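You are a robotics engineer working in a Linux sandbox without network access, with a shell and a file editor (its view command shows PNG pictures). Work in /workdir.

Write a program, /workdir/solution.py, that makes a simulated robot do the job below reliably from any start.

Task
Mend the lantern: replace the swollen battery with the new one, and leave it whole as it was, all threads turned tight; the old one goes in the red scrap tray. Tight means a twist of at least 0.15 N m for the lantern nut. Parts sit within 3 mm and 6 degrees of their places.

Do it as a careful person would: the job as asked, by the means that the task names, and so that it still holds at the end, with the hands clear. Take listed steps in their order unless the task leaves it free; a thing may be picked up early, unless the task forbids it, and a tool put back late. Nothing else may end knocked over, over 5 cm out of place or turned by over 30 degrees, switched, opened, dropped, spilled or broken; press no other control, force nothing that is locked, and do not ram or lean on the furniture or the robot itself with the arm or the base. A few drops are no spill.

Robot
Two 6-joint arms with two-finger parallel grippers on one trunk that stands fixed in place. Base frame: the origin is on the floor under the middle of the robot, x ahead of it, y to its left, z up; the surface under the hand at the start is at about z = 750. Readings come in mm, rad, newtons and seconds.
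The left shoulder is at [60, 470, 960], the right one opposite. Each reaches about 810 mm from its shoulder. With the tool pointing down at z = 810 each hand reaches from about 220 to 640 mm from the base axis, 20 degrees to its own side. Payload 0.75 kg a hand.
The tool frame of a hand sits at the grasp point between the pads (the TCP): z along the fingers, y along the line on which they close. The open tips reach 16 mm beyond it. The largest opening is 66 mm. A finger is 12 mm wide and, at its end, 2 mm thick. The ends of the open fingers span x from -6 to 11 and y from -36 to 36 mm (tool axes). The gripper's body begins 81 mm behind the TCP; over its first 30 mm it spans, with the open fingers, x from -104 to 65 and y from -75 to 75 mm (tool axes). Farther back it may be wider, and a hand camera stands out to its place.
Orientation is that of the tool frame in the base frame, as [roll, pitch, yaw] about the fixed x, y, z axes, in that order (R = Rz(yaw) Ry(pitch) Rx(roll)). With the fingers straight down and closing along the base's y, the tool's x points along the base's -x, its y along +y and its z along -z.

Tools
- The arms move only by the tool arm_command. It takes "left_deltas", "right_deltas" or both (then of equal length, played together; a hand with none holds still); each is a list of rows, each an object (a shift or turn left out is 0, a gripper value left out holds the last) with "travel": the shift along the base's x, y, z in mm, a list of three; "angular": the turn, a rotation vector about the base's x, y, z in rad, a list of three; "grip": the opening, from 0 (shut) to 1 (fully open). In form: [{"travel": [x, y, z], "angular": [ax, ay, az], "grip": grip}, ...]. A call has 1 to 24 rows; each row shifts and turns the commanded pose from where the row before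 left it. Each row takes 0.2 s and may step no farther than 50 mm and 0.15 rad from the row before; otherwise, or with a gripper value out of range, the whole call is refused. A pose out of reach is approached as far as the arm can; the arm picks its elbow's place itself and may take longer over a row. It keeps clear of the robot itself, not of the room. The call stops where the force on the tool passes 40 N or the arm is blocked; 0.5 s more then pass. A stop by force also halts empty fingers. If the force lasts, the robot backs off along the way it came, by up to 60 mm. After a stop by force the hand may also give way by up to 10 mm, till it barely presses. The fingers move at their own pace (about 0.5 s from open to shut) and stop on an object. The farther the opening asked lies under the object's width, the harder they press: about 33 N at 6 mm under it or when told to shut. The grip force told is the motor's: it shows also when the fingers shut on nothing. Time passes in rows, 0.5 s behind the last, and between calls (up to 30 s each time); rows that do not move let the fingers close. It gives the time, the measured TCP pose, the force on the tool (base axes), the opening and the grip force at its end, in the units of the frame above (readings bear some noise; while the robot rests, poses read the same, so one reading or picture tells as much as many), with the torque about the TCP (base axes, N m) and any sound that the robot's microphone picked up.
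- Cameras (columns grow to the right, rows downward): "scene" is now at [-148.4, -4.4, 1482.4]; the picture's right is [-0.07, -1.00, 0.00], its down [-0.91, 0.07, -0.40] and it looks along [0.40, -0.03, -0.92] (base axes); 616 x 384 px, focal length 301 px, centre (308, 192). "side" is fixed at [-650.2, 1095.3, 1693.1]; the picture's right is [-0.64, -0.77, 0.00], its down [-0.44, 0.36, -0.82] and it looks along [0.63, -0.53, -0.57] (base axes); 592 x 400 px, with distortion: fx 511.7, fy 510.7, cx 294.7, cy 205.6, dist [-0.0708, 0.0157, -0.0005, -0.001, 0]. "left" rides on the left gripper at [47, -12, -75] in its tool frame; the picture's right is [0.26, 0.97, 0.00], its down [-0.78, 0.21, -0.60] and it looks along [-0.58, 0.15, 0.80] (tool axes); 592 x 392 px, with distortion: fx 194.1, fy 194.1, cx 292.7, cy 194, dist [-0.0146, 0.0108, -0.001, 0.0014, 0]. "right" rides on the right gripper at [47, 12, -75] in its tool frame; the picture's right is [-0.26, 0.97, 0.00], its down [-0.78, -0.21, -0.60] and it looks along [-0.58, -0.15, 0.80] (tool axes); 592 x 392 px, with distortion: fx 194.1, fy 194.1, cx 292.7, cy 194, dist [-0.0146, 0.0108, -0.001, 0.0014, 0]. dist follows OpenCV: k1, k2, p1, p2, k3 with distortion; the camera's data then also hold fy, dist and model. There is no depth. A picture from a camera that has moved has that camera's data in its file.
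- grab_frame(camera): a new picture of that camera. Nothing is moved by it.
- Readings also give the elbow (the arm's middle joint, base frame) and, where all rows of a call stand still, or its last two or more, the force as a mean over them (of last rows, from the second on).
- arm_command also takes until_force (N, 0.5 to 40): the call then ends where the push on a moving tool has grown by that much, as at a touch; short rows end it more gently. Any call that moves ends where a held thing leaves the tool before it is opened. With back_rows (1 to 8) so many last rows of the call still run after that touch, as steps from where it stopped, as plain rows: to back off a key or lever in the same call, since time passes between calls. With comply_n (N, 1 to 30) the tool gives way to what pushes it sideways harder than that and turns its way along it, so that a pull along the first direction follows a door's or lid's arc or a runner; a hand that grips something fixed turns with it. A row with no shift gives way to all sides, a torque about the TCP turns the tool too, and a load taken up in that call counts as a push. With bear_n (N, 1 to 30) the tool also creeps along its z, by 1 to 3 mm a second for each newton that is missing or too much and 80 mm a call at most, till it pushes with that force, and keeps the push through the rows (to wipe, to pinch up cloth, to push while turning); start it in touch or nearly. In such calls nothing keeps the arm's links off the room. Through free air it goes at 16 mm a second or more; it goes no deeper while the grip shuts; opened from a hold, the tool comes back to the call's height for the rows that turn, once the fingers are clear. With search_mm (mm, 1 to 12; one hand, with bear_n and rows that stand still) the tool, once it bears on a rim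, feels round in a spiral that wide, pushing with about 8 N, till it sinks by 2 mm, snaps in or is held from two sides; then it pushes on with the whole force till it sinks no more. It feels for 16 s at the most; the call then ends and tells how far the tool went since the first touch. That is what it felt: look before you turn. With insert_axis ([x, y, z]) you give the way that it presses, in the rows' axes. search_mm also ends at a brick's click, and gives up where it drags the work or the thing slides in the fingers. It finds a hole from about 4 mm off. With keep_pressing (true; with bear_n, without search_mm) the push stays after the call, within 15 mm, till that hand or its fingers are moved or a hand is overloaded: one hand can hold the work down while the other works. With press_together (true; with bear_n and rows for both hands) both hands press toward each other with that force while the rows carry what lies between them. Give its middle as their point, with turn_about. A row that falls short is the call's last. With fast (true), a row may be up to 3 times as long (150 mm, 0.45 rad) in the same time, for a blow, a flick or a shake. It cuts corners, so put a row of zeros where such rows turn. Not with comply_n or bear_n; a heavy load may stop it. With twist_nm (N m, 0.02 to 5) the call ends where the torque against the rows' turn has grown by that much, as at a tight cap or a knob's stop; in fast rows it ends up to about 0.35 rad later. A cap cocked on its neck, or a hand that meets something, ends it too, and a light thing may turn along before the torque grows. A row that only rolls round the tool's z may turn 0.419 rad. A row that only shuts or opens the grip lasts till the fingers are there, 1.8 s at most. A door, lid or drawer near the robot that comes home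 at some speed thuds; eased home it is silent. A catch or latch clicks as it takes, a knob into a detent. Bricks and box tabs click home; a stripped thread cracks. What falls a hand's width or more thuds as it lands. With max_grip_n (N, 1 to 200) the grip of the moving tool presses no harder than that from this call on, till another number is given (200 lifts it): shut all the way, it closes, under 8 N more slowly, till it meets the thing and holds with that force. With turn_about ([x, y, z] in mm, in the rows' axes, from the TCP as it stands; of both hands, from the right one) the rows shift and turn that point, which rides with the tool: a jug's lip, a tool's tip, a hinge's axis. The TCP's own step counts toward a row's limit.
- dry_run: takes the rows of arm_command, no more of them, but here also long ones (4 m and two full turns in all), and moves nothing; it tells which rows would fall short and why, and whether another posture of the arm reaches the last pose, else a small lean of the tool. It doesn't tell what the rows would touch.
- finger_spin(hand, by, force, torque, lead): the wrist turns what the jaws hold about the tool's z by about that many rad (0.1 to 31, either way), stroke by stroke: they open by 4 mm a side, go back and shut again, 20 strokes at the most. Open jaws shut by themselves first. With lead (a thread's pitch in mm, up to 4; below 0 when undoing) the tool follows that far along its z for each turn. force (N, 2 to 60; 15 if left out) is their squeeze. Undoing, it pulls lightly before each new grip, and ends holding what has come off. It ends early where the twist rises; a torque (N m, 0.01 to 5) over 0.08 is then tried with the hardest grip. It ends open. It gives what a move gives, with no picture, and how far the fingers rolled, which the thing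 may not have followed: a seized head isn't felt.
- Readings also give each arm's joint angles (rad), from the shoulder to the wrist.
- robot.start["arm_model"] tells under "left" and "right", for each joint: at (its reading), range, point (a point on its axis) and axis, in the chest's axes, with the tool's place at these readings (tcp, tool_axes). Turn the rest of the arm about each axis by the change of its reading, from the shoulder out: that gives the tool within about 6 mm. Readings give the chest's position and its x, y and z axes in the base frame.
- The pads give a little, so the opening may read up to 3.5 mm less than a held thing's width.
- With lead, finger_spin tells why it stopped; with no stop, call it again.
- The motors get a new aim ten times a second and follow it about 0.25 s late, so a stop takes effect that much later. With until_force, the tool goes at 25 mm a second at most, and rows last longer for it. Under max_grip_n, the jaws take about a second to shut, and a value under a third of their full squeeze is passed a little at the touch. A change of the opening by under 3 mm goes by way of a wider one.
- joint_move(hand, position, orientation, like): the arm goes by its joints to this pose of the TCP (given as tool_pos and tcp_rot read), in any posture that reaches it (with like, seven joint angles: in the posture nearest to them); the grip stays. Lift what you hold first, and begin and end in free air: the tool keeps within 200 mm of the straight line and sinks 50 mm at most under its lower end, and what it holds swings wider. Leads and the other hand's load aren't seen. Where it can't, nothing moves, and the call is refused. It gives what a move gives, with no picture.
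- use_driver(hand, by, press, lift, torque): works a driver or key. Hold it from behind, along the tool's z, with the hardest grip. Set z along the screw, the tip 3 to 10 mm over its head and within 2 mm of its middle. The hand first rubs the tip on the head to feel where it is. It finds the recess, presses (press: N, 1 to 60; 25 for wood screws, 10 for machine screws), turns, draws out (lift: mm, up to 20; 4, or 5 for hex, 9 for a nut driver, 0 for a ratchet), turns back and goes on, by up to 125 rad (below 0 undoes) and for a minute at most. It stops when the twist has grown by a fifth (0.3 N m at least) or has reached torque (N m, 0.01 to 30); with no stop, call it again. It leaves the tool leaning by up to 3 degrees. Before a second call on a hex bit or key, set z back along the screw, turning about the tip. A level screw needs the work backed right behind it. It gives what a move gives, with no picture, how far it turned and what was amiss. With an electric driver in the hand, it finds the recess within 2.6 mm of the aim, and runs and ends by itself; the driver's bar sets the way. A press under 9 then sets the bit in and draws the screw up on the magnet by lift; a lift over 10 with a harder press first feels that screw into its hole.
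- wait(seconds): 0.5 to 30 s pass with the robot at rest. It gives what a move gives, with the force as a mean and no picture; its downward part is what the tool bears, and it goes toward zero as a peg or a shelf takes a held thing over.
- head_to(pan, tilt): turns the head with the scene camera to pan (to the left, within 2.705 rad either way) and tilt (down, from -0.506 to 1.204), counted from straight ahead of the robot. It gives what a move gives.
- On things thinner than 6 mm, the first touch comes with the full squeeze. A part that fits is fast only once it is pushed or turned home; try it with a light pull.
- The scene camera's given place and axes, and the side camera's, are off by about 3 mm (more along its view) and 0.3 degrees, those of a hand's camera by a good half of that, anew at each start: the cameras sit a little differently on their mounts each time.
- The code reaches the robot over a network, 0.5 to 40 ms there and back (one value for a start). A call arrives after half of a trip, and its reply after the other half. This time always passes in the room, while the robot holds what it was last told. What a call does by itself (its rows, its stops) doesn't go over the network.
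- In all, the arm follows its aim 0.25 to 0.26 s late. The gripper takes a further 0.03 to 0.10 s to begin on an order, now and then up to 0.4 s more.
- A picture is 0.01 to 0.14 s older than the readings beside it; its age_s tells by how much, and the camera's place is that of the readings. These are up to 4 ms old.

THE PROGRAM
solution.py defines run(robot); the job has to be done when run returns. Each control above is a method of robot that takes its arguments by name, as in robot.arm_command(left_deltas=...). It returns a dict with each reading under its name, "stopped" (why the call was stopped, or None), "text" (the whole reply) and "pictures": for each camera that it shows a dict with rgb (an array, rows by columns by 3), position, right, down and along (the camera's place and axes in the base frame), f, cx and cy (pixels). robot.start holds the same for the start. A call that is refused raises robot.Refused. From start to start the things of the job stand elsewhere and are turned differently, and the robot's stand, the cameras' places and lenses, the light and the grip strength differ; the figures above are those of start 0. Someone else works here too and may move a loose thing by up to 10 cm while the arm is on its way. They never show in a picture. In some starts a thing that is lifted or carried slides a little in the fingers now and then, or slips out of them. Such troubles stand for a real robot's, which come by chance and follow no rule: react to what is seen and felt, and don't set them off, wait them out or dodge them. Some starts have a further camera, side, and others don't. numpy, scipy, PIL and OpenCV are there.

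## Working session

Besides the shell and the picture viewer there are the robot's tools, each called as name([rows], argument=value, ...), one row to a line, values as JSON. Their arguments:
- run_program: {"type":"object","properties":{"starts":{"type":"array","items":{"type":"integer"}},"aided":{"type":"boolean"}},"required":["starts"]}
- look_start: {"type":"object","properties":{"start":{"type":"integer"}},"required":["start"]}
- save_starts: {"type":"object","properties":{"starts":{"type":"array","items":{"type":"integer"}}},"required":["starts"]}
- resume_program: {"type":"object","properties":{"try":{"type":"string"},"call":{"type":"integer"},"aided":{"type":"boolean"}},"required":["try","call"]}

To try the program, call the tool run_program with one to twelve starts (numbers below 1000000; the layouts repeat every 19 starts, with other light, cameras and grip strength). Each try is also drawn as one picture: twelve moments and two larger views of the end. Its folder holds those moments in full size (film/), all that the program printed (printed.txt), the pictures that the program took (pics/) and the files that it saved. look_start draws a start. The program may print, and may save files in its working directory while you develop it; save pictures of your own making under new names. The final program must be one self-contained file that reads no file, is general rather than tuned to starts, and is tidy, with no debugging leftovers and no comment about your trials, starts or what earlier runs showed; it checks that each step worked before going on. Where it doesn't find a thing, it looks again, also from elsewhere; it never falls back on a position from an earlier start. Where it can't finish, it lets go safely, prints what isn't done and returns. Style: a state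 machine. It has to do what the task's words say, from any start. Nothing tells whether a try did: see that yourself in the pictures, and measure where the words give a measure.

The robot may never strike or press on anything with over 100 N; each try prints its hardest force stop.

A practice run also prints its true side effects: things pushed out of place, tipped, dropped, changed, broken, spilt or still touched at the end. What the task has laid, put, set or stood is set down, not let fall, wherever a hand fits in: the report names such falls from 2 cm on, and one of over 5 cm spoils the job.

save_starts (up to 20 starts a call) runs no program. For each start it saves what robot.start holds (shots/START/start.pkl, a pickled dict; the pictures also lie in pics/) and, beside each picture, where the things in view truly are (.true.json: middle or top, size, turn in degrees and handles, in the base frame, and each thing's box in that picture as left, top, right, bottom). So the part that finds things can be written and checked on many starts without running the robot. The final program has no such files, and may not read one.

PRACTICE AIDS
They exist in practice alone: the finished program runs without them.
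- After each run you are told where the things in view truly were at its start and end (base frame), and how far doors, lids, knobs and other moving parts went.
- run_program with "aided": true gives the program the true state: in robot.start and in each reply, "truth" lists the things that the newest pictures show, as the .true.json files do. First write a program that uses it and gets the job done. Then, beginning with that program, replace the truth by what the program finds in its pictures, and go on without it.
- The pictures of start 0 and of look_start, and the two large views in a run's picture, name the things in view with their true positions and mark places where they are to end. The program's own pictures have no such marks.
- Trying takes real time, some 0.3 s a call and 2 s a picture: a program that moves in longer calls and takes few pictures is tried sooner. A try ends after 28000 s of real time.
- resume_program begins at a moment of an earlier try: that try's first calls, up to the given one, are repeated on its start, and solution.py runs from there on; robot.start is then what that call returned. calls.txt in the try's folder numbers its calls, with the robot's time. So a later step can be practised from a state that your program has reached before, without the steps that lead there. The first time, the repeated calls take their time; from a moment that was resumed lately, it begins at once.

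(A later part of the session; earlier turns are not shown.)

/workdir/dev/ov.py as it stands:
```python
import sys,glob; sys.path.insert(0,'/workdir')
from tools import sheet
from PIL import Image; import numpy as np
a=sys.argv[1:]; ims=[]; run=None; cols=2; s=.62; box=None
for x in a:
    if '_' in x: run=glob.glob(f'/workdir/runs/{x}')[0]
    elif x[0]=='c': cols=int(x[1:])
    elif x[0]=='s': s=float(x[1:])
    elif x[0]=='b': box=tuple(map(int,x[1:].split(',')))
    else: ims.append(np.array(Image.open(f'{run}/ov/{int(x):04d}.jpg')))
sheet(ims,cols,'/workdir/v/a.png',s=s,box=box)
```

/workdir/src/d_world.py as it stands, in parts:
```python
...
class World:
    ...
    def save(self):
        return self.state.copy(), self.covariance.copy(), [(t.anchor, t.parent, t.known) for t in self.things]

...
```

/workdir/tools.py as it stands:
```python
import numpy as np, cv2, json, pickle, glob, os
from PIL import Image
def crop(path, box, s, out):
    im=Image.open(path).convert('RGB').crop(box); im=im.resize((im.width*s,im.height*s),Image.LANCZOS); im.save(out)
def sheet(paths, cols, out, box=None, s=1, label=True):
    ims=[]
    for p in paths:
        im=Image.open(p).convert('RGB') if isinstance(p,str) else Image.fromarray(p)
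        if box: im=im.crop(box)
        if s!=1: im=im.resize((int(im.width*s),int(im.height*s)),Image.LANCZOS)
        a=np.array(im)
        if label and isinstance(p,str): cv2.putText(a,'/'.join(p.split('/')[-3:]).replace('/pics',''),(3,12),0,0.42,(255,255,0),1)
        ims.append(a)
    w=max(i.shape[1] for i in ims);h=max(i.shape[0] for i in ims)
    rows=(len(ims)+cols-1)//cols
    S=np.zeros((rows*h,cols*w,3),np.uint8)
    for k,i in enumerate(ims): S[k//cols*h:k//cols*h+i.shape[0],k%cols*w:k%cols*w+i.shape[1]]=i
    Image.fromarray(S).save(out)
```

```bash
cd /workdir; cat src/h_job.py; cat dev/hooks.py dev/mk.py dev/lib.py dev/ed.py dev/lg.sh
```

```text
# ----------------------------------------------------------------------------------------- the job

PITCH = 1.0
THREAD = 6.3    # the turns that the tight nut is on the rod by
TWIST = 0.2    # N m over the wrist's idle reading, to be safely above the 0.15 that count as tight
NUT_SEAT = 142.0    # the height of the tight nut's foot on the base
OVER_CAP = 22.0    # the TCP's least height over that, so that the fingertips don't rub on the globe's cap
SWING_GAP = 56.0    # the fingers' gap while they swing back round the nut
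TRIES = 8    # for each state


class Job(Hands):
    """The state machine. Each state checks its own result and returns the next one."""

    def __init__(self, robot):
        super().__init__(robot)
        world = self.world
        for thing, height in ((world.deck, RIM), (world.globe, 74.0), (world.nut, NUT_SEAT)):
            self.seats[thing] = Place(upright(Z * height), world.base, ROD_TIP + 7 - height)
            thing.put(upright(Z * height), SEATED, world.base)
        self.state, self.tries = self.survey, Counter()
        self.thread = THREAD    # the turns that the nut is on the rod by
        self.idle_twists = [0.0]    # the wrist's readings while the nut ran on freely
        self.creep = np.zeros(3)    # how far the turning has dragged the lantern

    def run(self):
        shaken = False
        while self.state:
            name = self.state.__name__
            if self.tries[name] == TRIES:
                return self.give_up()
            self.planner.slack = min(self.tries[name], 4)
            self.tries[name] += 1
            try:
                if shaken:
                    self.recover()
                self.state, shaken = self.state(), False
            except (Setback, self.robot.Refused) as setback:
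                print(f'{name}: {setback}')
                shaken = True
        print('The lantern is mended.')

    # States

    def survey(self):
        world = self.world
        self.find(world.board, world.tray, world.base)
        self.gaze(*GAZES[1])
        self.planner.leaflet = world.find_leaflet(*self.view)
        if world.new not in self.overview(*OVERVIEWS[0], world.base, world.new):
            self.find(world.new)
        return self.unscrew_nut

    def unscrew_nut(self):
        world = self.world
        if world.nut.parent is world.base:
            arm, low, high = self.wrench()
            while not arm.load:
                if self.thread < -4:
                    raise Setback('the nut does not come off')
                self.grip_nut(arm, low)
                self.turn_nut(arm, high - low, 10)
                if self.thread < 1.3:
                    self.pull_nut(arm)
        self.take_off(world.nut, world.old, world.deck, world.globe)
        return self.remove_globe

    def remove_globe(self):
        self.take_off(self.world.globe, self.world.old, self.world.deck)
        return self.remove_deck

    def remove_deck(self):
        self.take_off(self.world.deck, self.world.old)
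        return self.fit_new_battery if self.world.old.known else self.find_old_battery

    def find_old_battery(self):
        """Notes how the old battery stands in the base, which is how the new one has to stand."""
        world = self.world
        seat = self.peer(world.old, [Place(upright((x, 0, 5), yaw), world.base, LIP + 3)
                                     for x in (-27, 27) for yaw in (0, np.pi)])
        if not seat:
            raise Setback('the old battery is not to be seen')
        self.seats[world.old] = self.seats[world.new] = seat
        return self.scrap_old_battery

    def scrap_old_battery(self):
        world = self.world
        if world.old.parent is not world.tray:
            self.deliver(world.old, [(np.hypot(x, y) / 20, Place(upright((x, y, 4), yaw), world.tray, 40))
                                     for x in (0, -18, 18) for y in (0, -18, 18) for yaw in ALL_ROUND])
        return self.inspect if world.new.parent is world.base else self.fit_new_battery

    def fit_new_battery(self):
        self.put_on(self.world.new)
        return self.fit_deck

    def fit_deck(self):
        self.put_on(self.world.deck)
        return self.fit_globe

    def fit_globe(self):
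        self.put_on(self.world.globe)
        return self.start_nut

    def start_nut(self):
        """Sets the nut on the rod's tip and gives it a first turn. A light pull tells whether it has caught."""
        arm, low, high = self.wrench()
        for nudge in NUDGES[:6]:
            if self.world.nut.parent is self.world.base:
                self.grip_nut(arm, high)
            else:
                self.fetch_nut(arm)
                self.perch_nut(arm, high, nudge)
            self.idle_twists = [self.turn_nut(arm, low - high, 4)]
            self.pull_nut(arm)
            if not arm.load:
                return self.screw_nut
        self.set_aside(self.world.nut)
        raise Setback('the nut does not catch the thread')

    def screw_nut(self):
        """Runs the nut down in long strokes until it is about to bear."""
        if self.world.nut.parent is not self.world.base:
            return self.start_nut
        arm, low, high = self.wrench()
        while self.thread < THREAD - 1.8:
            self.grip_nut(arm, high)
            twist = self.turn_nut(arm, low - high, 10)
            if twist > np.median(self.idle_twists) + 0.15:
                break
            self.idle_twists.append(twist)
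        return self.tighten_nut

    def tighten_nut(self):
        """Turns on until the twist shows in one grip after another. If the nut jams early, all is fitted anew."""
        if self.world.nut.parent is not self.world.base:
            return self.start_nut
        arm, low, high = self.wrench()
        firm_grips = 0
        while firm_grips < (2 if self.thread > THREAD else 3):
            if self.thread > THREAD + 3:
                return self.start_nut
            self.grip_nut(arm, high)
            twist = self.inch_nut(arm, high - low, firm_grips > 0)
            firm_grips = firm_grips + 1 if twist >= TWIST else 0
        print(f'The nut is on by {self.thread:.1f} turns and tight with {twist:.2f} N m.')
        return self.inspect if self.thread > THREAD - 1.5 else self.unscrew_nut

    def inspect(self):
        """Takes the hands away and makes sure that the lantern stands and the old battery lies in the tray."""
        world = self.world
        self.withdraw()
        self.find(world.base)
        self.find(world.tray)
        if world.old.parent is not world.tray:
            return self.scrap_old_battery
        if not world.fills_tray(*self.view):
            world.old.doubtful = True
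            raise Setback('the scrap tray looks empty')
        return None

    # Parts

    def take_off(self, thing, *later):
        if thing.parent:
            self.set_aside(thing, later)

    def put_on(self, thing):
        """Brings a part to its seat. A round one may sit at another yaw if it must."""
        seat = self.seats[thing]
        self.deliver(thing, [(5 * bool(yaw), seat._replace(local=seat.local @ upright((0, 0, 0), yaw)))
                             for yaw in ([0] if thing.shape.period else ALL_ROUND)])

    # The nut

    def wrench(self):
        """The arm that can turn the nut, and the yaws between which it can."""
        top = pose(self.world.base.pose()[:3, 3] + Z * (ROD_TIP + NUT.grip.height + 3), DOWN)
        arm = min(self.arms, key=lambda arm: np.linalg.norm(arm.wrist(top)))
        sweep = self.planner.sweep(arm, top[:3, 3] - Z * 10, SWING_GAP)
        if np.linalg.norm(arm.wrist(top)) > REACH + 3 or not sweep:
            raise Setback('no arm can turn the nut')
        return arm, *sweep

    def fetch_nut(self, arm):
        """Gets the loose nut into this hand. The other one brings it within reach if need be."""
        def holds():
            return [hold for _, by, hold in self.planner.holds(nut, [self.place_of(nut)]) if by is arm]

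        def reach(spot):
            return shortfall(REACH - np.linalg.norm(arm.wrist(spot.local @ hold_of(nut, 0))), 10, 50)

        nut = self.world.nut
        if arm.load is not nut:
            if self.holder(nut) or not holds():
                self.set_aside(nut, afterwards=reach)
            if not holds():
                raise Setback('the nut is out of reach')
            self.take(arm, nut, holds()[0])

    def perch_nut(self, arm, yaw, nudge):
        """Rests the held nut on the middle of the rod's tip, with the tool at this yaw."""
        nut, base = self.world.nut, self.world.base
        yaw = yaw_of(pose(axes=turn(Z * yaw) @ DOWN) @ nut.local()) - yaw_of(base.pose())
        place = Place(upright(nudge[:3, 3] + Z * (ROD_TIP - 0.7), yaw), base, 8)
        for _ in range(4):
            if not self.seat(arm, place, 4):
                raise Setback('the nut does not come down on the rod')
            if apart(nut.pose(), pose_of(place)) < 1.2:
                break
            arm.line(raised(arm.pose(), place.rise), 4, free=False)
        else:
            self.seat(arm, place, 4)
        arm.load, self.thread = None, 0.0
        nut.put(upright(Z * (ROD_TIP - 0.7), yaw), SEATED * 2, base)

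    def grip_nut(self, arm, yaw):
        """Takes a fresh grip on the nut, with the tool at this yaw."""
        def goal():
            height = max(NUT.grip.height, NUT_SEAT + OVER_CAP - nut.local()[2, 3])
            return pose(nut.pose()[:3, 3] + Z * height, turn(Z * yaw) @ DOWN)

        nut, base = self.world.nut, self.world.base
        if arm.clamps(nut) and apart(arm.pose(), goal()) < 20:
            stand = base.pose()
            arm.send(arm.bear())
            arm.grip(SWING_GAP)
            arm.line(raised(arm.pose(), 3), free=False)
            arm.send(arm.roll(yaw - sum(arm.heading(arm.pose()))) + [STILL] * 3)
            self.align(arm, goal, nut, 1.0)
            self.creep += (base.pose() - stand)[:3, 3]
        else:
            self.reach_round(arm, nut, inverse(nut.pose()) @ goal())
        self.close_on(arm, nut)

    def turn_nut(self, arm, angle, force):
        """Turns the gripped nut and returns the twist. Pressing on it keeps the lantern from turning along."""
        nut, before = self.world.nut, arm.tool.angles[5]
        press = [] if arm.pressing else arm.bear(force, np.clip(-self.creep / 4, -4, 4)) + [STILL]
        arm.send(press + arm.roll(angle, 0.41 if abs(angle) > 1 else 0.15) + [STILL] * 3)
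        turns = np.copysign(arm.tool.angles[5] - before, angle) / (2 * np.pi)
        self.thread -= turns
        nut.put(raised(nut.local(), PITCH * turns), SEATED * [1, 1, 0, 1, 1, 2], nut.parent)
        self.world.base.loosen(SLIDING / 3 * abs(turns))
        if arm.stopped or not arm.clamps(nut):
            raise Setback(f'the turn failed: {arm.stopped or "the nut has left the fingers"}')
        return arm.twist

    def inch_nut(self, arm, angle, is_bearing):
        """Turns the gripped nut on in short steps, until it is tight or by this angle. Returns the twist."""
        twists = np.zeros(2)
        while angle > 0.2 and twists.mean() < TWIST:
            step = min(angle, 0.25 if is_bearing or twists.max() > 0.08 else 0.6)
            twists = np.array([twists[1], self.turn_nut(arm, -step, 14) - np.median(self.idle_twists)])
            angle -= step
        return twists.mean()

    def pull_nut(self, arm):
        """Lifts the gripped nut a little. It is in hand if it is seen to leave the rod; else it is set down again."""
        nut, base = self.world.nut, self.world.base
        arm.send(arm.bear())
        start, seat, stand = arm.pose(), nut.local(), base.pose()
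        arm.line(raised(start, 14), 4, free=False)
        if not arm.clamps(nut):
            raise Setback('the nut has left the fingers')
        risen = arm.pose()[2, 3] - start[2, 3]
        nut.put(inverse(start) @ stand @ seat, NUT.grip.play / 2, arm.tool)
        arm.load = nut
        base.put(raised(stand, risen / 2), [0.02, 0.02, 0.03, 1.5, 1.5, 5])
        seen = self.look(arm)
        is_off = nut in seen and base in seen and (nut.pose() - base.pose() @ seat)[2, 3] > 0.6 * risen
        base.put(stand, SLIDING / 2)
        if not is_off:
            arm.load = None
            nut.put(seat, SEATED * 2, base)
            self.lower(arm, start, risen, -2)

    # Setbacks

    def withdraw(self):
        """Finds out what the hands still hold. Empty ones open and go straight up."""
        for arm in self.arms:
            if arm.load and not arm.clamps(arm.load):
                arm.load.drop()
                arm.load = None
            if not arm.parked and not arm.load:
                arm.send(arm.bear())
                arm.grip(max(arm.gap, arm.opening))
                arm.line(raised(arm.pose(), max(0, FLOOR + 200 - arm.pose()[2, 3])), 15, free=False)

    def recover(self):
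        """Frees the hands, takes a fresh look at everything and searches for what has gone astray."""
        things = self.world.things
        self.withdraw()
        self.gaze(*GAZES[0])
        self.find(*[thing for thing in things if thing.doubtful and not thing.shape.grip])
        for thing in things:
            if thing.doubtful and thing.shape.grip and not self.holder(thing):
                self.retrieve(thing)

    def retrieve(self, thing):
        """Finds a part again: in the lantern or the tray if it was last there, else standing free."""
        world = self.world
        seat = self.place_of(thing) if thing.parent is world.base else self.seats.get(thing)
        if seat and apart(thing.pose(), pose_of(seat)) < 25 and self.peer(thing, [seat]):
            return
        if thing is world.old:
            self.find(world.tray)
            if world.fills_tray(*self.view):
                thing.put(upright(Z * 4), 3 * SLIDING, world.tray)
                thing.doubtful = False
                return
        thing.drop()
        self.find(thing)

    def give_up(self):
        """Sets down what is held, on a free spot or else right where it is, and takes the hands away."""
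        print(f'Not done: {self.state.__name__.replace("_", " ")}, and all that follows it.')
        for thing in self.world.things:
            thing.doubtful = False
        for arm in self.arms:
            with suppress(Setback, self.robot.Refused):
                if arm.load and arm.clamps(arm.load):
                    self.set_aside(arm.load)
            with suppress(Setback, self.robot.Refused):
                if arm.load and arm.clamps(arm.load):
                    height = arm.load.pose()[2, 3] - TABLE
                    self.lower(arm, raised(arm.pose(), -height), height, -10)
            arm.load = None
        with suppress(Setback, self.robot.Refused):
            self.withdraw()
            for arm in self.arms:
                self.park(arm)


def run(robot):
    Job(robot).run()
"""development hooks: logging, overlays, checkpoints"""
import pickle,os,sys,time,traceback,io
import numpy as np, cv2
from lib import overlay
np.set_printoptions(linewidth=200,suppress=True,precision=1)
class Proxy:
    def __init__(s,robot,n=0,log=None): s._r=robot; s.n=n; s.start=robot.start; s.Refused=robot.Refused; s.truth={}; s.t=0; s.rgb=None; s.last=None; s.f=log; s.limit=9999
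    def __getattr__(s,k):
        f=getattr(s._r,k)
        def call(**kw):
            s.n+=1; r=f(**kw); s.t=r.get('time',s.t)
            if k=='grab_frame':
                s.truth={t['name']:t for t in r.get('truth',[])}; s.rgb=r['pictures'][kw['camera']]['rgb']; s.pic=r['pictures'][kw['camera']]
            else:
                s.last=r
                for side in ('left','right'):
                    rows=kw.get(side+'_deltas')
                    if rows:
                        tr=sum(np.array(x.get('travel',[0,0,0]),float) for x in rows); an=sum(np.array(x.get('angular',[0,0,0]),float) for x in rows)
                        with open('raw.txt','a') as o: print(f"#{s.n} {side[0]} n{len(rows)} d{tr} a{(an*1000).round()} -> {r[side+'_tool_pos']} j{(np.array(r[side+'_joint angles'])[[0,1,3,4,5,6]]*1000).round().astype(int)} g{r[side+'_finger_gap']} F{r[side+'_force']} T{r[side+'_wrist_torque'][2]}",'SHORT '+r['text'][:200] if 'short' in r['text'] or 'reach' in r['text'] else '',file=o)
            if s.n>=s.limit: raise SystemExit
            if r.get('stopped') or r.get('sound'): print(f'   #{s.n} {k} STOP/SOUND',r.get('stopped'),r.get('sound'),file=s.f,flush=True)
            return r
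        return call
def install(J,robot,resume=None,first=None,verbose=True,images=True,limit=9999):
    shapes={n:getattr(J,n) for n in 'BOARD TRAY BASE DECK GLOBE NUT NEW OLD'.split()}
    log=open('log.txt','w'); px=Proxy(robot,log=log); px.limit=limit
    def say(*a): print(f'#{px.n} t{px.t:.0f}',*a,file=log,flush=True)
    class P(pickle.Pickler):
        def persistent_id(s,o):
            if o is px: return 'robot'
            for n,v in shapes.items():
                if o is v: return n
    class U(pickle.Unpickler):
        def persistent_load(s,i): return px if i=='robot' else shapes[i]
        def find_class(s,m,n): return getattr(J,n) if hasattr(J,n) and m in('job','solution','__main__',J.__name__) else super().find_class(m,n)
    def desc(T): return f"{T[:3,3]} y{np.degrees(J.yaw_of(T)):.1f} t{np.degrees(np.arccos(min(1,abs(T[2,2])))):.1f}"
    def tell(job,things):
        out=[]
        for t in things:
            tr=px.truth.get({'repair board':'blue repair board','scrap tray':'red scrap tray'}.get(t.name,t.name)); T=t.pose()
            if not tr or 'centre' not in tr: out.append(t.name.split()[-1][:5]+'?'); continue
            h=dict(base=74.5,deck=39,globe=34,nut=8,battery=32,board=-1.5,tray=15)[t.name.split()[-1]]
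            per=t.shape.period; d=np.degrees(J.wrap((J.yaw_of(T)-np.radians(tr['yaw']))*2*np.pi/per)*per/2/np.pi) if per else 0
            out.append(f"{t.name.split()[-1][:5] if 'batt' not in t.name else t.name[:3]}{J.apply(T,[0,0,h])-tr['centre']}{d:.0f}"+(f" tilt{tr['tilt']}/{np.degrees(np.arccos(min(1,T[2,2]))):.0f}" if tr['tilt'] or T[2,2]<.9995 else ''))
        return ' '.join(out)
    def wrap_(cls,name,after):
        f=getattr(cls,name)
        def g(s,*a,**k):
            t0=time.process_time(); r=f(s,*a,**k); after(s,r,time.process_time()-t0,*a,**k); return r
        g.__name__=name; setattr(cls,name,g)
    def uncovered(job,arm):
        p=J.Picture(px.pic)
        for h in J.finger_hulls(arm.gap) if arm else (): p.cover(J.apply(J.inverse(arm.camera.local()),h))
        return p
    def seen(job,r,dt,*a,**k):
        arm=a[0] if isinstance(a[0],J.Arm) else None
        say('  look',arm.side[0]+' '+desc(arm.pose()@J.pose(axes=J.DOWN))+f' g{arm.gap}' if arm else 'head',f'{dt:.1f}s |',tell(job,r))
        with open('views.pkl','ab') as o: pickle.dump(dict(n=px.n,cam=job.view[1].pose(),pic={k:v for k,v in px.pic.items() if k!='rgb'},jpg=cv2.imencode('.png',np.asarray(px.rgb))[1],things={t.name:t.pose() for t in job.world.things if t.known},truth=px.truth,tool=arm and arm.pose(),gap=arm and arm.gap),o)
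        if images:
            os.makedirs('ov',exist_ok=True); cv2.imwrite(f'ov/{px.n:04d}.jpg',overlay(J,job.world,uncovered(job,arm),job.view[1],px.rgb,2,f'{px.n}')[...,::-1],[1,88])
    wrap_(J.Hands,'look',seen); wrap_(J.Hands,'gaze',seen)
    def lined(arm,r,dt,goal,*a,**k):
        T=arm.pose()
        if verbose: say('    line',arm.side[0],goal[:3,3],'err',T[:3,3]-goal[:3,3],(J.turn_of(T@J.inverse(goal))*1000).round(),'F',px.last[arm.side+'_force'])
    wrap_(J.Arm,'line',lined)
    wrap_(J.Arm,'grip',lambda arm,r,dt,g: say('    grip',g,'->',arm.gap))
    wrap_(J.Planner,'move',lambda s,r,dt,th,*a,**k: say('  plan',th.name,r and (r.arm.side,f'lean {np.arcsin(r.hold[2,0]):.2f}',desc(J.pose_of(r.place))),f'{dt:.1f}s'))
    wrap_(J.Hands,'lower',lambda s,r,dt,arm,g,a,b: say(f'  lower {a:.1f}..{b:.1f} -> {r:.1f}'))
    wrap_(J.Job,'turn_nut',lambda s,r,dt,arm,*a,**k: say('  turn',np.round(a,2).tolist(),f'thread {s.thread:.2f} nutz {(J.inverse(s.world.base.pose())@s.world.nut.pose())[2,3]:.1f} yaw {np.degrees(J.yaw_of(s.world.base.pose())):.1f} gap {arm.gap} tq',r))
    wrap_(J.Job,'pull_nut',lambda s,r,dt,arm: say('  pull: in hand',bool(arm.load)))
    wrap_(J.World,'find_leaflet',lambda s,r,dt,*a: say('  leaflet',r))
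    f1=J.World.locate
    def loc(w,p,c,t,search=False):
        d=t.doubtful; r=f1(w,p,c,t,search)
        if t.doubtful and not d: say('  DOUBT',t.name)
        return r
    J.World.locate=loc
    wrap_(J.Hands,'seat',lambda s,r,dt,arm,pl,*a: say('  seated' if r else '  NOT SEATED',arm.load.name,(arm.load.pose()-J.pose_of(pl))[:3,3],f'{np.degrees(J.yaw_of(arm.load.pose()@J.inverse(J.pose_of(pl)))):.1f}'))
    wrap_(J.World,'fills_tray',lambda s,r,dt,*a: say('  tray filled',r))
    f0=J.Job.recover
    def rec(s):
        say('RECOVER')
        try: f0(s)
        except Exception as e: say('SETBACK recover',repr(e)); raise
    J.Job.recover=rec
    import inspect,re
    src=inspect.getsource(J.Job) if J.__name__=='job' else None
    states=re.findall(r'def (\w+)\(self\)',src[src.index('# States'):src.index('# Parts')]) if src else []
    for name in set(states):
        def mk(name,f):
            def g(s):
                say('STATE',name); v=s.view; s.view=None; st=s.state; s.state=None
                with open(f'ck_{px.n:04d}_{name}.pkl','wb') as o: P(o).dump((px.n,name,s))
                s.view=v; s.state=st
                try: return f(s)
                except Exception as e: say('SETBACK',name,repr(e)); raise
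            g.__name__=name; return g
        if callable(getattr(J.Job,name,None)): setattr(J.Job,name,mk(name,getattr(J.Job,name)))
    px.say=say; px.desc=desc
    if resume:
        px.n,name,job=U(open(resume,'rb')).load(); job.state=getattr(job,first or name); job.tries.clear(); return job
    return J.Job(px)
import sys
from lib import *
load()
extra=sys.argv[1] if len(sys.argv)>1 else ''
open('/workdir/solution.py','w').write(f'''import sys
sys.path.insert(0,'/workdir/dev')
import job as J, hooks
def run(robot):
    hooks.install(J,robot,{extra}).run()
''')
import glob,os,sys,pickle,json
sys.path.insert(0,'/workdir'); sys.path.insert(0,'/workdir/dev')
def source(): return ''.join(open(f).read() for f in sorted(glob.glob('/workdir/src/?_*.py')))
def load():
    open('/workdir/dev/job.py','w').write(source()); import job; return job
def overlay(J,w,p,cam,rgb,s=2,text=''):
    import cv2,numpy as np
    im=cv2.resize(np.ascontiguousarray(np.asarray(rgb)[...,:3]),None,fx=s,fy=s,interpolation=cv2.INTER_CUBIC)
    for t,f in w.outline(p,cam,[t for t in w.things if t.known]):
        rows,Jm,off,found,reach,st=w.measure(p,cam,t,f,0)
        uv,_=p.trace(J.moved(J.inverse(cam.pose())@t.pose(),f.edges))
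        for q,o,fo,k in zip(uv,off,found,st):
            c=(255,255,0) if fo and abs(o)<.6+f.blur and k else (255,140,0) if fo and abs(o)<.6+f.blur else (255,0,255)
            cv2.circle(im,tuple(int(v) for v in np.round((q+.5)*s-.5)),1,c,-1)
    cv2.putText(im,text,(4,18),0,.55,(255,255,255),3); cv2.putText(im,text,(4,18),0,.55,(0,0,0),1)
    return im
import os
os.chdir('/workdir/src')
def sub(f,a,b,n=1):
    import glob
    f=glob.glob(f+'_*.py')[0]; s=open(f).read(); assert s.count(a)>=1,(f,a); assert n==0 or s.count(a)==n,(f,a,s.count(a)); open(f,'w').write(s.replace(a,b))
def between(f,a,b,new):
    import glob
    f=glob.glob(f+'_*.py')[0]; s=open(f).read(); i=s.index(a); j=s.index(b,i+1) if b else len(s); open(f,'w').write(s[:i]+new+s[j:])
#!/bin/bash
# lg.sh run from to [pattern to drop] ; K = things to keep in looks
awk -F'[# ]' -v a=$2 -v b=$3 '($2>=a && $2<=b) || (/STOP/ && $5>=a && $5<=b)' /workdir/runs/$1/log.txt | grep -Ev "${4:-  line}" | K="$K" python3 -c "
import sys,re,os
K=os.environ['K'].split()
for l in sys.stdin:
    l=l.rstrip()
    if '|' in l:
        a,b=l.split('|'); a=re.sub(r' [0-9.]+s \$','',a)
        it=re.findall(r'[a-z]+(?:\[[^]]*\]-?\d+(?: tilt\d+/\d+)?|\?)',b)
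        l=a+' | '+' '.join(i for i in it if (any(i.startswith(k) for k in K) if K else not i.startswith('tray')))
    l=re.sub(r'\. ',' ',l); l=re.sub(r'\.\]',']',l); l=re.sub(r'  +',' ',l).replace('[ ','[').replace(' ]',']'); l=re.sub(r' t\d+ ',' ',l,count=1)
    print(l.replace('(the readings are from after the stop); the commanded pose is now the measured one','')[:${W:-170}])"
```

```bash
cd /workdir; K="base globe deck" W=190 dev/lg.sh 017_start16 400 440 XXX; grep -E "^#4(2[5-9]|3[0-4]) " runs/017_start16/raw.txt | cut -c1-220; python dev/ov.py 017_start16 426 428 c2
```

```text
#400 line l [314.5 58.4 973.9] err [-0.9 0.3 1.3] [-3 -0 -1] F [0.2, -0.2, 3.9]
#401 line l [314.5 58.4 968.1] err [-0.7 0.4 1.1] [-2 1 -3] F [-0.3, -2.5, 3.7]
#402 line l [314.5 58.4 962.3] err [-0.4 -0.3 1.1] [-0 2 -1] F [0.2, -0.4, 4.5]
#403 line l [314.5 58.4 956.5] err [-0.1 -0.5 1] [-2 0 0] F [0.6, -1.1, 4.6]
#404 line l [314.5 58.4 950.7] err [-0 -0.1 0.9] [0 -2 2] F [0.6, -1.0, 3.6]
#405 line l [314.5 58.4 944.9] err [-0.3 0.5 0.5] [0 -2 3] F [-0.3, -0.4, 3.0]
#406 line l [314.5 58.4 939.1] err [-0.7 -0.5 1.2] [2 4 -2] F [-0.2, -1.5, 4.4]
#407 line l [314.5 58.4 933.3] err [-0.3 -0.1 1.8] [0 -1 -5] F [1.6, -1.1, 4.7]
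#408 line l [314.5 58.4 927.5] err [-0.5 0 0.5] [2 -0 -2] F [0.8, -1.5, 4.1]
#409 line l [314.5 58.4 921.7] err [-0.2 0.2 1.1] [2 -1 -1] F [-1.2, -1.1, 4.6]
#410 line l [314.5 58.4 915.9] err [0.2 0.5 1.9] [1 -1 -0] F [1.3, -1.9, 3.6]
#411 line l [314.5 58.4 910.1] err [1.2 0 2.2] [2 -4 2] F [0.5, -1.8, 3.4]
#412 line l [314.5 58.4 904.3] err [0 0 0.2] [0 2 1] F [0.6, -2.4, 3.5]
#413 line l [314.5 58.4 898.5] err [-0.2 -0.7 1.7] [-1 2 -4] F [0.0, -1.4, 3.7]
#414 line l [314.5 58.4 892.7] err [-0.1 -0.9 1.4] [-1 1 -1] F [0.4, -1.9, 3.3]
#415 line l [314.5 58.4 886.9] err [-0.1 0.2 1.2] [-0 0 0] F [1.1, -1.3, 4.1]
#416 line l [314.5 58.4 881.1] err [0.2 0.1 2] [-0 -1 1] F [1.3, -2.0, 4.5]
#417 line l [314.5 58.4 875.3] err [0.7 -0.5 3.7] [-1 -2 4] F [-1.8, 1.9, 8.5]
#418 line l [314.5 58.4 869.5] err [2.3 -1.9 9.7] [-11 -13 -1] F [-0.6, -0.3, 16.3]
#418 lower 106.0..-10.0 -> -0.3
#419 look l [318 57 879.8] y-27.8 t24.1 g21.3 | deck[12.8 -4 0.5]-0 tilt1/1 base[9.8 -3.3 -0.5]-1 tilt1/0
#419 seated lantern deck [3.2 -0.5 0.5] 0.8
#421 grip 38 -> 38.1
#422 line l [317.6 56.5 920.2] err [1 -1.1 1.5] [-5 2 0] F [0.2, 0.0, -7.6]
#423 look l [318 54.4 921.6] y-27.8 t23.9 g38.1 | base[11.1 -3.2 0.5]-1 deck[11.2 -3.9 0.1]-0 globe[10.8 -3.1 -0]0
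#423 STATE fit_globe
#423 plan lantern globe ('left', 'lean 0.00', '[315.1 57.8 830] y62.2 t0.0') 0.0s
#424 line l [318 54.4 946] err [-0.1 -1.8 1.6] [-6 2 -5] F [-0.3, -0.8, -6.2]
#425 line l [383.2 2.6 946] err [0.2 -2.4 1.9] [-7 -3 -4] F [-11.3, 19.0, -5.5]
#426 look l [383.9 -0.6 947.9] y-44.1 t0.4 g66.1 | base[11.1 -3.5 0.5]0 deck[10.9 -3.8 0.3]-0 globe[11 -3 -0]0
#427 line l [388 -4 861] err [-0.5 0.1 0.3] [-0 -4 -4] F [2.5, -2.9, 3.2]
#428 look l [387.8 -3.7 861.5] y-44.1 t0.2 g66.1 | base[11.2 -3.4 0.5]-0 deck[11 -3.8 0.3]-0 globe[11.1 -3 -0]0
#429 line l [388.1 -4 843] err [0.2 -0.8 -0.6] [2 -2 -3] F [2.7, -2.4, 4.3]
#430 line l [388.1 -4 837.5] err [0.1 -0.7 0] [0 -3 -3] F [1.7, -3.9, 0.3]
#431 line l [388.1 -4 832] err [-0.2 -0.7 0.2] [2 0 -4] F [1.9, -4.1, 3.7]
#432 line l [388.1 -4 826.5] err [0.4 -1.2 5] [-0 -4 -2] F [-6.6, 9.8, -0.8]
#432 lower 22.0..0.0 -> 10.5
#432 SETBACK fit_globe Setback('the fingers were held up over the lantern globe')
#432 RECOVER
#434 SETBACK recover Refused('1.0015151515151515 is not a number from 0 to 1')
#434 RECOVER
#436 SETBACK recover Refused('1.0015151515151515 is not a number from 0 to 1')
#436 RECOVER
#438 SETBACK recover Refused('1.0015151515151515 is not a number from 0 to 1')
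#438 RECOVER
#440 SETBACK recover Refused('1.0015151515151515 is not a number from 0 to 1')
#440 RECOVER
#425 l n6 d[ 69.8 -46.  -25. ] a[ 337.  312. -222.] -> [369.0, -7.3, 946.6] j[1019  819  670  -66 1604  220] g66.1 F[-11.3, 19.0, -5.5] T0.02 
#427 l n5 d[  2.8  -5.1 -89.2] a[  8.   5. -15.] -> [372.3, -10.8, 859.9] j[1018  874  857  -68 1368  220] g66.1 F[2.5, -2.9, 3.2] T0.02 
#429 l n4 d[ -0.1  -0.2 -18.3] a[-0.  0. -3.] -> [372.6, -11.9, 840.8] j[1018  899  873  -68 1326  220] g66.1 F[2.7, -2.4, 4.3] T-0.02 
#430 l n4 d[ 0.8 -2.8  9.3] a[-24. -10.   2.] -> [372.4, -11.8, 835.9] j[1018  901  888  -68 1309  220] g66.1 F[1.7, -3.9, 0.3] T0.02 
#431 l n4 d[ -1.    2.8 -20.2] a[23. 11. -2.] -> [372.1, -11.8, 830.5] j[1018  909  890  -66 1302  220] g66.1 F[1.9, -4.1, 3.7] T0.06 
#432 l n4 d[ 1.6 -2.8  9.2] a[-22. -13.  -3.] -> [372.7, -12.4, 829.9] j[1018  909  892  -66 1295  220] g66.1 F[-6.6, 9.8, -0.8] T0.01 
#433 l n1 d[ 1.2 -2.2  6.9] a[-4. -6. -0.] -> [373.8, -14.0, 833.2] j[1018  909  881  -66 1300  220] g66.1 F[-6.4, 11.6, -1.4] T0.01 
```

View /workdir/v/a.png

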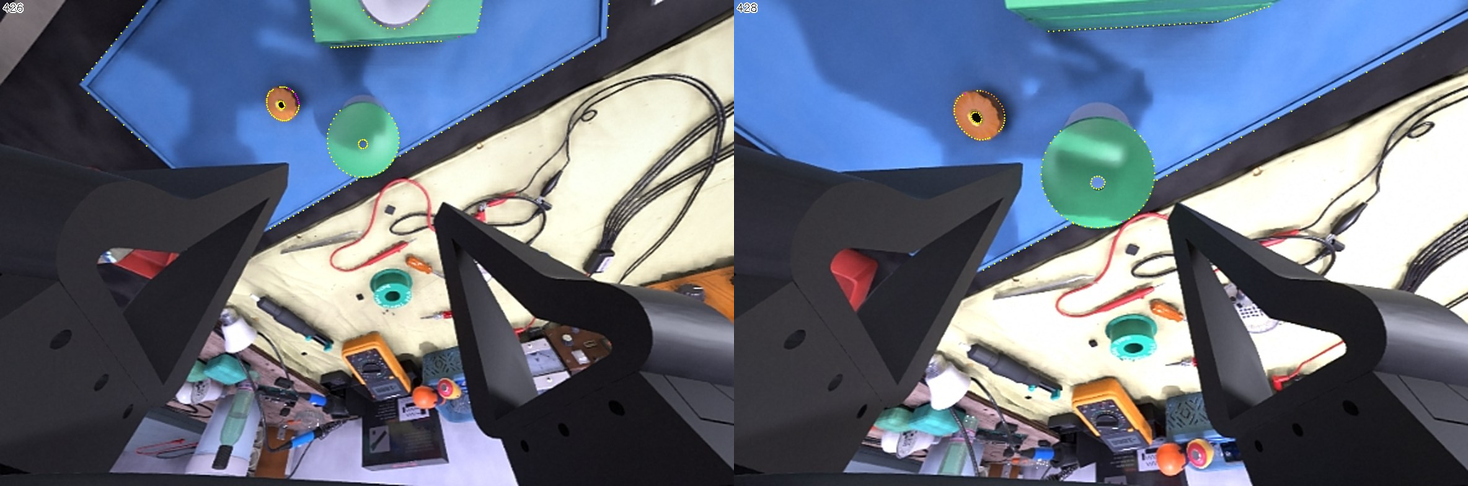

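```bash
cd /workdir; ls runs/017_start16 runs/017_start16/film | head -60; cat runs/017_start16/printed.txt | tail -12
```

```text
runs/017_start16:
calls.txt
ck_0000_survey.pkl
ck_0013_unscrew_nut.pkl
ck_0134_remove_globe.pkl
ck_0164_remove_deck.pkl
ck_0193_find_old_battery.pkl
ck_0197_scrap_old_battery.pkl
ck_0273_fit_new_battery.pkl
ck_0284_fit_new_battery.pkl
ck_0376_fit_deck.pkl
ck_0423_fit_globe.pkl
film
film.png
log.txt
ov
pics
printed.txt
raw.txt
solution.py
views.pkl

runs/017_start16/film:
00_0s.png
01_19s.png
02_43s.png
03_80s.png
04_108s.png
05_137s.png
06_175s.png
07_220s.png
08_276s.png
09_372s.png
10_460s.png
11_551s.png
fit_new_battery: the lantern base has moved
fit_globe: the fingers were held up over the lantern globe
fit_globe: 1.0015151515151515 is not a number from 0 to 1
fit_globe: 1.0015151515151515 is not a number from 0 to 1
fit_globe: 1.0015151515151515 is not a number from 0 to 1
fit_globe: 1.0015151515151515 is not a number from 0 to 1
fit_globe: 1.0015151515151515 is not a number from 0 to 1
fit_globe: 1.0015151515151515 is not a number from 0 to 1
fit_globe: 1.0015151515151515 is not a number from 0 to 1
Not done: fit globe, and all that follows it.
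```

```bash
cd /workdir; python -c "
from PIL import Image
im=Image.open('runs/017_start16/film/11_551s.png'); print(im.size)
im=Image.open('runs/017_start16/film.png'); print(im.size); w,h=im.size; im.crop((0,int(h*0.55),w,h)).save('v/a.png')"
```

```text
(640, 400)
(1280, 1000)
```

View /workdir/v/a.png

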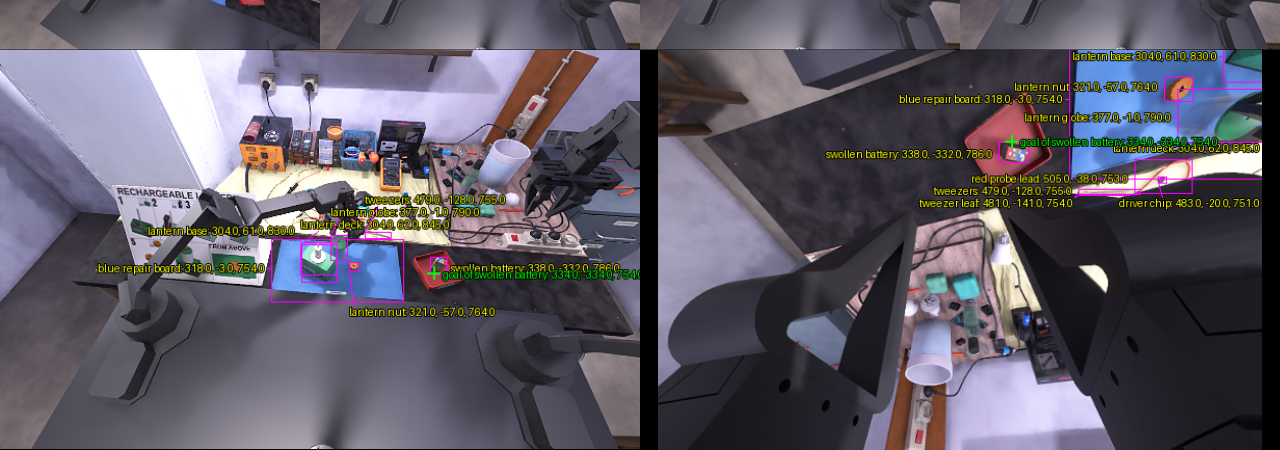

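```bash
cd /workdir; python -c "
from PIL import Image
a=Image.open('runs/017_start16/film/11_551s.png').convert('RGB')
a.save('v/b.png')
b=a.crop((240,150,420,290)).resize((900,700),Image.BICUBIC); o=Image.new('RGB',(1540,700)); o.paste(b,(0,0)); o.paste(a,(900,0)); o.save('v/a.png')"; ls runs/017_start16/pics | tail -5
```

```text
466_left.png
469_left.json
469_left.png
472_left.json
472_left.png
```

View /workdir/v/a.png

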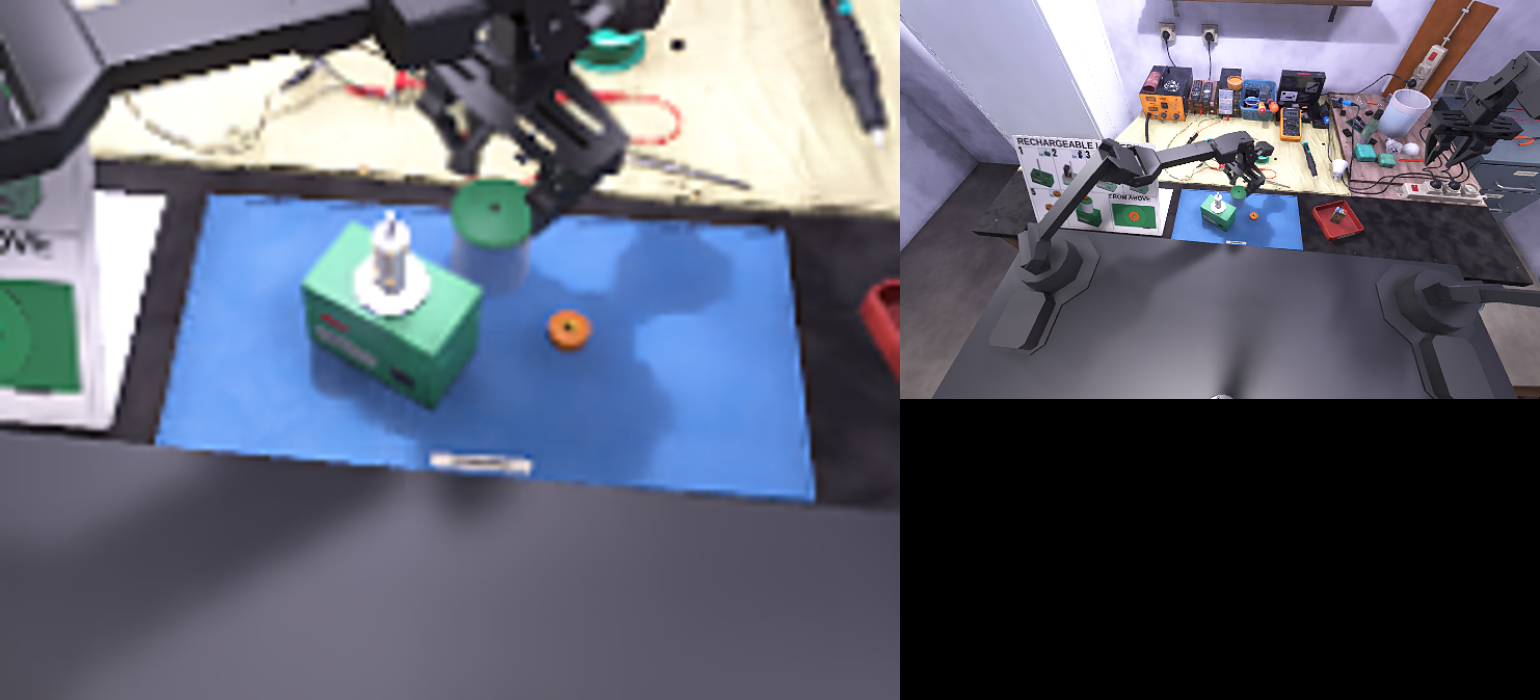

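```bash
cd /workdir; grep -H "SETBACK" runs/01[0-9]_*/log.txt | sed 's/runs.//; s/.log.txt//' | grep -v Refused | cut -c1-150; sed -n 425,440p runs/017_start16/calls.txt | cut -c1-260
cat > solution.py <<'E'
import numpy as np
def run(robot):
    def show(r,t):
        print(t,r['left_tool_pos'],[round(1000*x) for x in r['left_joint angles']],r['left_force'],r['left_wrist_torque'],r.get('stopped'))
    show(robot.start,'start')
    from PIL import Image
    robot.head_to(pan=0.0,tilt=1.0)
    for cam in ('left','scene','side'):
        try: Image.fromarray(np.asarray(robot.grab_frame(camera=cam)['pictures'][cam]['rgb'])).save(f'probe_{cam}.png')
        except Exception as e: print(e)
    for k in range(6):
        show(robot.arm_command(left_deltas=[dict(travel=[0,0,-3]),dict(travel=[0,0,0])]),f'down{k}')
    Image.fromarray(np.asarray(robot.grab_frame(camera='left')['pictures']['left']['rgb'])).save(f'probe_left2.png')
E
```

```text
011_start1:#343 t457 SETBACK fit_new_battery Setback('no arm can bring the new battery to its place')
011_start1:#420 t539 SETBACK fit_new_battery Setback('no arm can bring the new battery to its place')
011_start1:#539 t685 SETBACK fit_deck Setback('the lantern base is not where it was')
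011_start1:#582 t745 SETBACK fit_deck Setback('the lantern base is not where it was')
011_start1:#700 t872 SETBACK fit_deck Setback('the goal has moved')
011_start1:#739 t937 SETBACK fit_deck Setback('the lantern base is not where it was')
011_start1:#849 t1085 SETBACK start_nut Setback('no arm can bring the lantern nut to a free spot')
011_start1:#883 t1126 SETBACK start_nut Setback('the nut has not caught the thread')
011_start1:#908 t1159 SETBACK start_nut Setback('the nut has not caught the thread')
011_start1:#923 t1182 SETBACK start_nut Setback('the nut has not caught the thread')
011_start1:#944 t1212 SETBACK start_nut Setback('the nut has not caught the thread')
011_start1:#962 t1238 SETBACK start_nut Setback('the nut has not caught the thread')
011_start1:#985 t1269 SETBACK start_nut Setback('the nut has not caught the thread')
011_start12:#48 t71 SETBACK unscrew_nut Setback('the lantern nut is not where it was')
011_start12:#57 t86 SETBACK unscrew_nut Setback('no arm can turn the nut')
011_start12:#57 t86 SETBACK unscrew_nut Setback('no arm can turn the nut')
011_start12:#57 t86 SETBACK unscrew_nut Setback('no arm can turn the nut')
011_start12:#57 t86 SETBACK unscrew_nut Setback('no arm can turn the nut')
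011_start12:#57 t86 SETBACK unscrew_nut Setback('no arm can turn the nut')
011_start12:#57 t86 SETBACK unscrew_nut Setback('no arm can turn the nut')
011_start14:#127 t161 SETBACK unscrew_nut Setback('the lantern nut is not where it was')
011_start14:#246 t300 SETBACK remove_deck Setback('the lantern deck is not well in hand')
011_start14:#249 t303 SETBACK remove_deck Setback('the left arm was stopped: stopped in row 6 (left hand): the held thing left the tool; the commanded
011_start14:#282 t356 SETBACK recover Setback('not found: lantern deck')
011_start14:#303 t388 SETBACK remove_deck Setback('no arm can bring the lantern deck to a free spot')
011_start14:#306 t391 SETBACK remove_deck Setback('no arm can bring the lantern deck to a free spot')
011_start14:#309 t394 SETBACK remove_deck Setback('no arm can bring the lantern deck to a free spot')
011_start14:#312 t396 SETBACK remove_deck Setback('no arm can bring the lantern deck to a free spot')
011_start3:#82 t120 SETBACK unscrew_nut Setback('the left arm was stopped: stopped in row 5 (left hand): the force on the tool passed its limit at 40 
011_start3:#86 t123 SETBACK unscrew_nut Setback('the left arm was stopped: stopped in row 4 (left hand): the force on the tool passed its limit at 65 
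011_start3:#90 t126 SETBACK unscrew_nut Setback('the left arm was stopped: stopped in row 4 (left hand): the force on the tool passed its limit at 62 
011_start3:#94 t130 SETBACK unscrew_nut Setback('the left arm was stopped: stopped in row 4 (left hand): the force on the tool passed its limit at 61 
011_start3:#98 t133 SETBACK unscrew_nut Setback('the left arm was stopped: stopped in row 4 (left hand): the force on the tool passed its limit at 48 
011_start3:#102 t137 SETBACK unscrew_nut Setback('the left arm was stopped: stopped in row 5 (left hand): the force on the tool passed its limit at 49
011_start3:#416 t417 SETBACK unscrew_nut Setback('the lantern nut does not go into its place')
011_start5:#448 t587 SETBACK start_nut Setback('the nut has not caught the thread')
011_start6:#351 t424 SETBACK fit_new_battery Setback('no arm can bring the new battery to its place')
011_start8:#368 t478 SETBACK fit_new_battery Setback('no arm can bring the new battery to its place')
011_start9:#506 t625 SETBACK fit_globe Setback('the goal has moved')
011_start9:#551 t686 SETBACK fit_globe Setback('the goal has moved')
016_start1:#392 t522 SETBACK start_nut Setback('the lantern base has moved')
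016_start12:#188 t244 SETBACK scrap_old_battery Setback('no arm can bring the swollen battery to a free spot')
016_start12:#196 t256 SETBACK scrap_old_battery Setback('no arm can bring the swollen battery to a free spot')
016_start14:#240 t317 SETBACK scrap_old_battery Setback('the swollen battery has left the fingers')
016_start2:#18 t30 SETBACK unscrew_nut Setback('the lantern nut is not where it was')
016_start2:#32 t53 SETBACK unscrew_nut Setback('the new battery has moved')
016_start2:#518 t686 SETBACK tighten_nut Setback('the turn failed: the nut has left the fingers')
016_start3:#16 t26 SETBACK unscrew_nut Setback('the scrap tray has moved')
016_start3:#332 t398 SETBACK fit_new_battery Setback('no arm can bring the new battery to a free spot')
016_start3:#340 t408 SETBACK fit_new_battery Setback('no arm can bring the new battery to a free spot')
016_start3:#454 t534 SETBACK fit_new_battery Setback('the new battery does not go into its place')
016_start3:#526 t616 SETBACK fit_new_battery Setback('the new battery does not go into its place')
017_start13:#163 t220 SETBACK remove_deck Setback('the lantern deck has left the fingers')
017_start13:#174 t235 SETBACK find_old_battery Setback('the old battery is not to be seen')
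017_start13:#221 t316 SETBACK recover Setback('not found: lantern base')
017_start13:#268 t399 SETBACK recover Setback('not found: lantern base')
017_start13:#315 t481 SETBACK recover Setback('not found: lantern base')
017_start13:#362 t563 SETBACK recover Setback('not found: lantern base')
017_start13:#409 t644 SETBACK recover Setback('not found: lantern base')
017_start13:#456 t725 SETBACK recover Setback('not found: lantern base')
017_start13:#503 t806 SETBACK recover Setback('not found: lantern base')
017_start15:#256 t339 SETBACK scrap_old_battery Setback('the lantern globe has moved')
017_start16:#276 t363 SETBACK fit_new_battery Setback('the lantern base has moved')
017_start16:#432 t545 SETBACK fit_globe Setback('the fingers were held up over the lantern globe')
017_start17:#301 t395 SETBACK fit_new_battery Setback('the left arm was stopped: stopped in row 9 (left hand): the held thing left the tool; the comma
017_start17:#348 t478 SETBACK recover Setback('not found: new battery')
017_start17:#379 t530 SETBACK fit_new_battery Setback('the new battery has moved')
017_start17:#410 t583 SETBACK fit_new_battery Setback('the new battery has moved')
017_start17:#441 t635 SETBACK fit_new_battery Setback('the new battery has moved')
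017_start17:#472 t687 SETBACK fit_new_battery Setback('the new battery has moved')
017_start17:#503 t740 SETBACK fit_new_battery Setback('the new battery has moved')
017_start17:#534 t792 SETBACK fit_new_battery Setback('the new battery has moved')
017_start20:#245 t351 SETBACK scrap_old_battery Setback('the swollen battery is not where it was')
017_start20:#263 t376 SETBACK scrap_old_battery Setback('the swollen battery is not where it was')
017_start20:#284 t405 SETBACK scrap_old_battery Setback('the swollen battery is not well in hand')
017_start20:#455 t625 SETBACK start_nut Setback('the lantern nut is not well in hand')
017_start22:#208 t263 SETBACK remove_deck Setback('the lantern deck slid in the fingers')
017_start22:#266 t333 SETBACK scrap_old_battery Setback('the left arm was stopped: stopped in row 8 (left hand): the held thing left the tool; the com
425 538.0 s arm_command
426 538.0 s grab_frame
427 539.7 s arm_command
428 539.7 s grab_frame
429 541.1 s arm_command
430 542.5 s arm_command
431 543.8 s arm_command
432 545.1 s arm_command
433 545.8 s arm_command
434 546.5 s arm_command
435 547.3 s arm_command
436 548.0 s arm_command
437 548.7 s arm_command
438 549.5 s arm_command
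439 550.2 s arm_command
440 550.9 s arm_command
```

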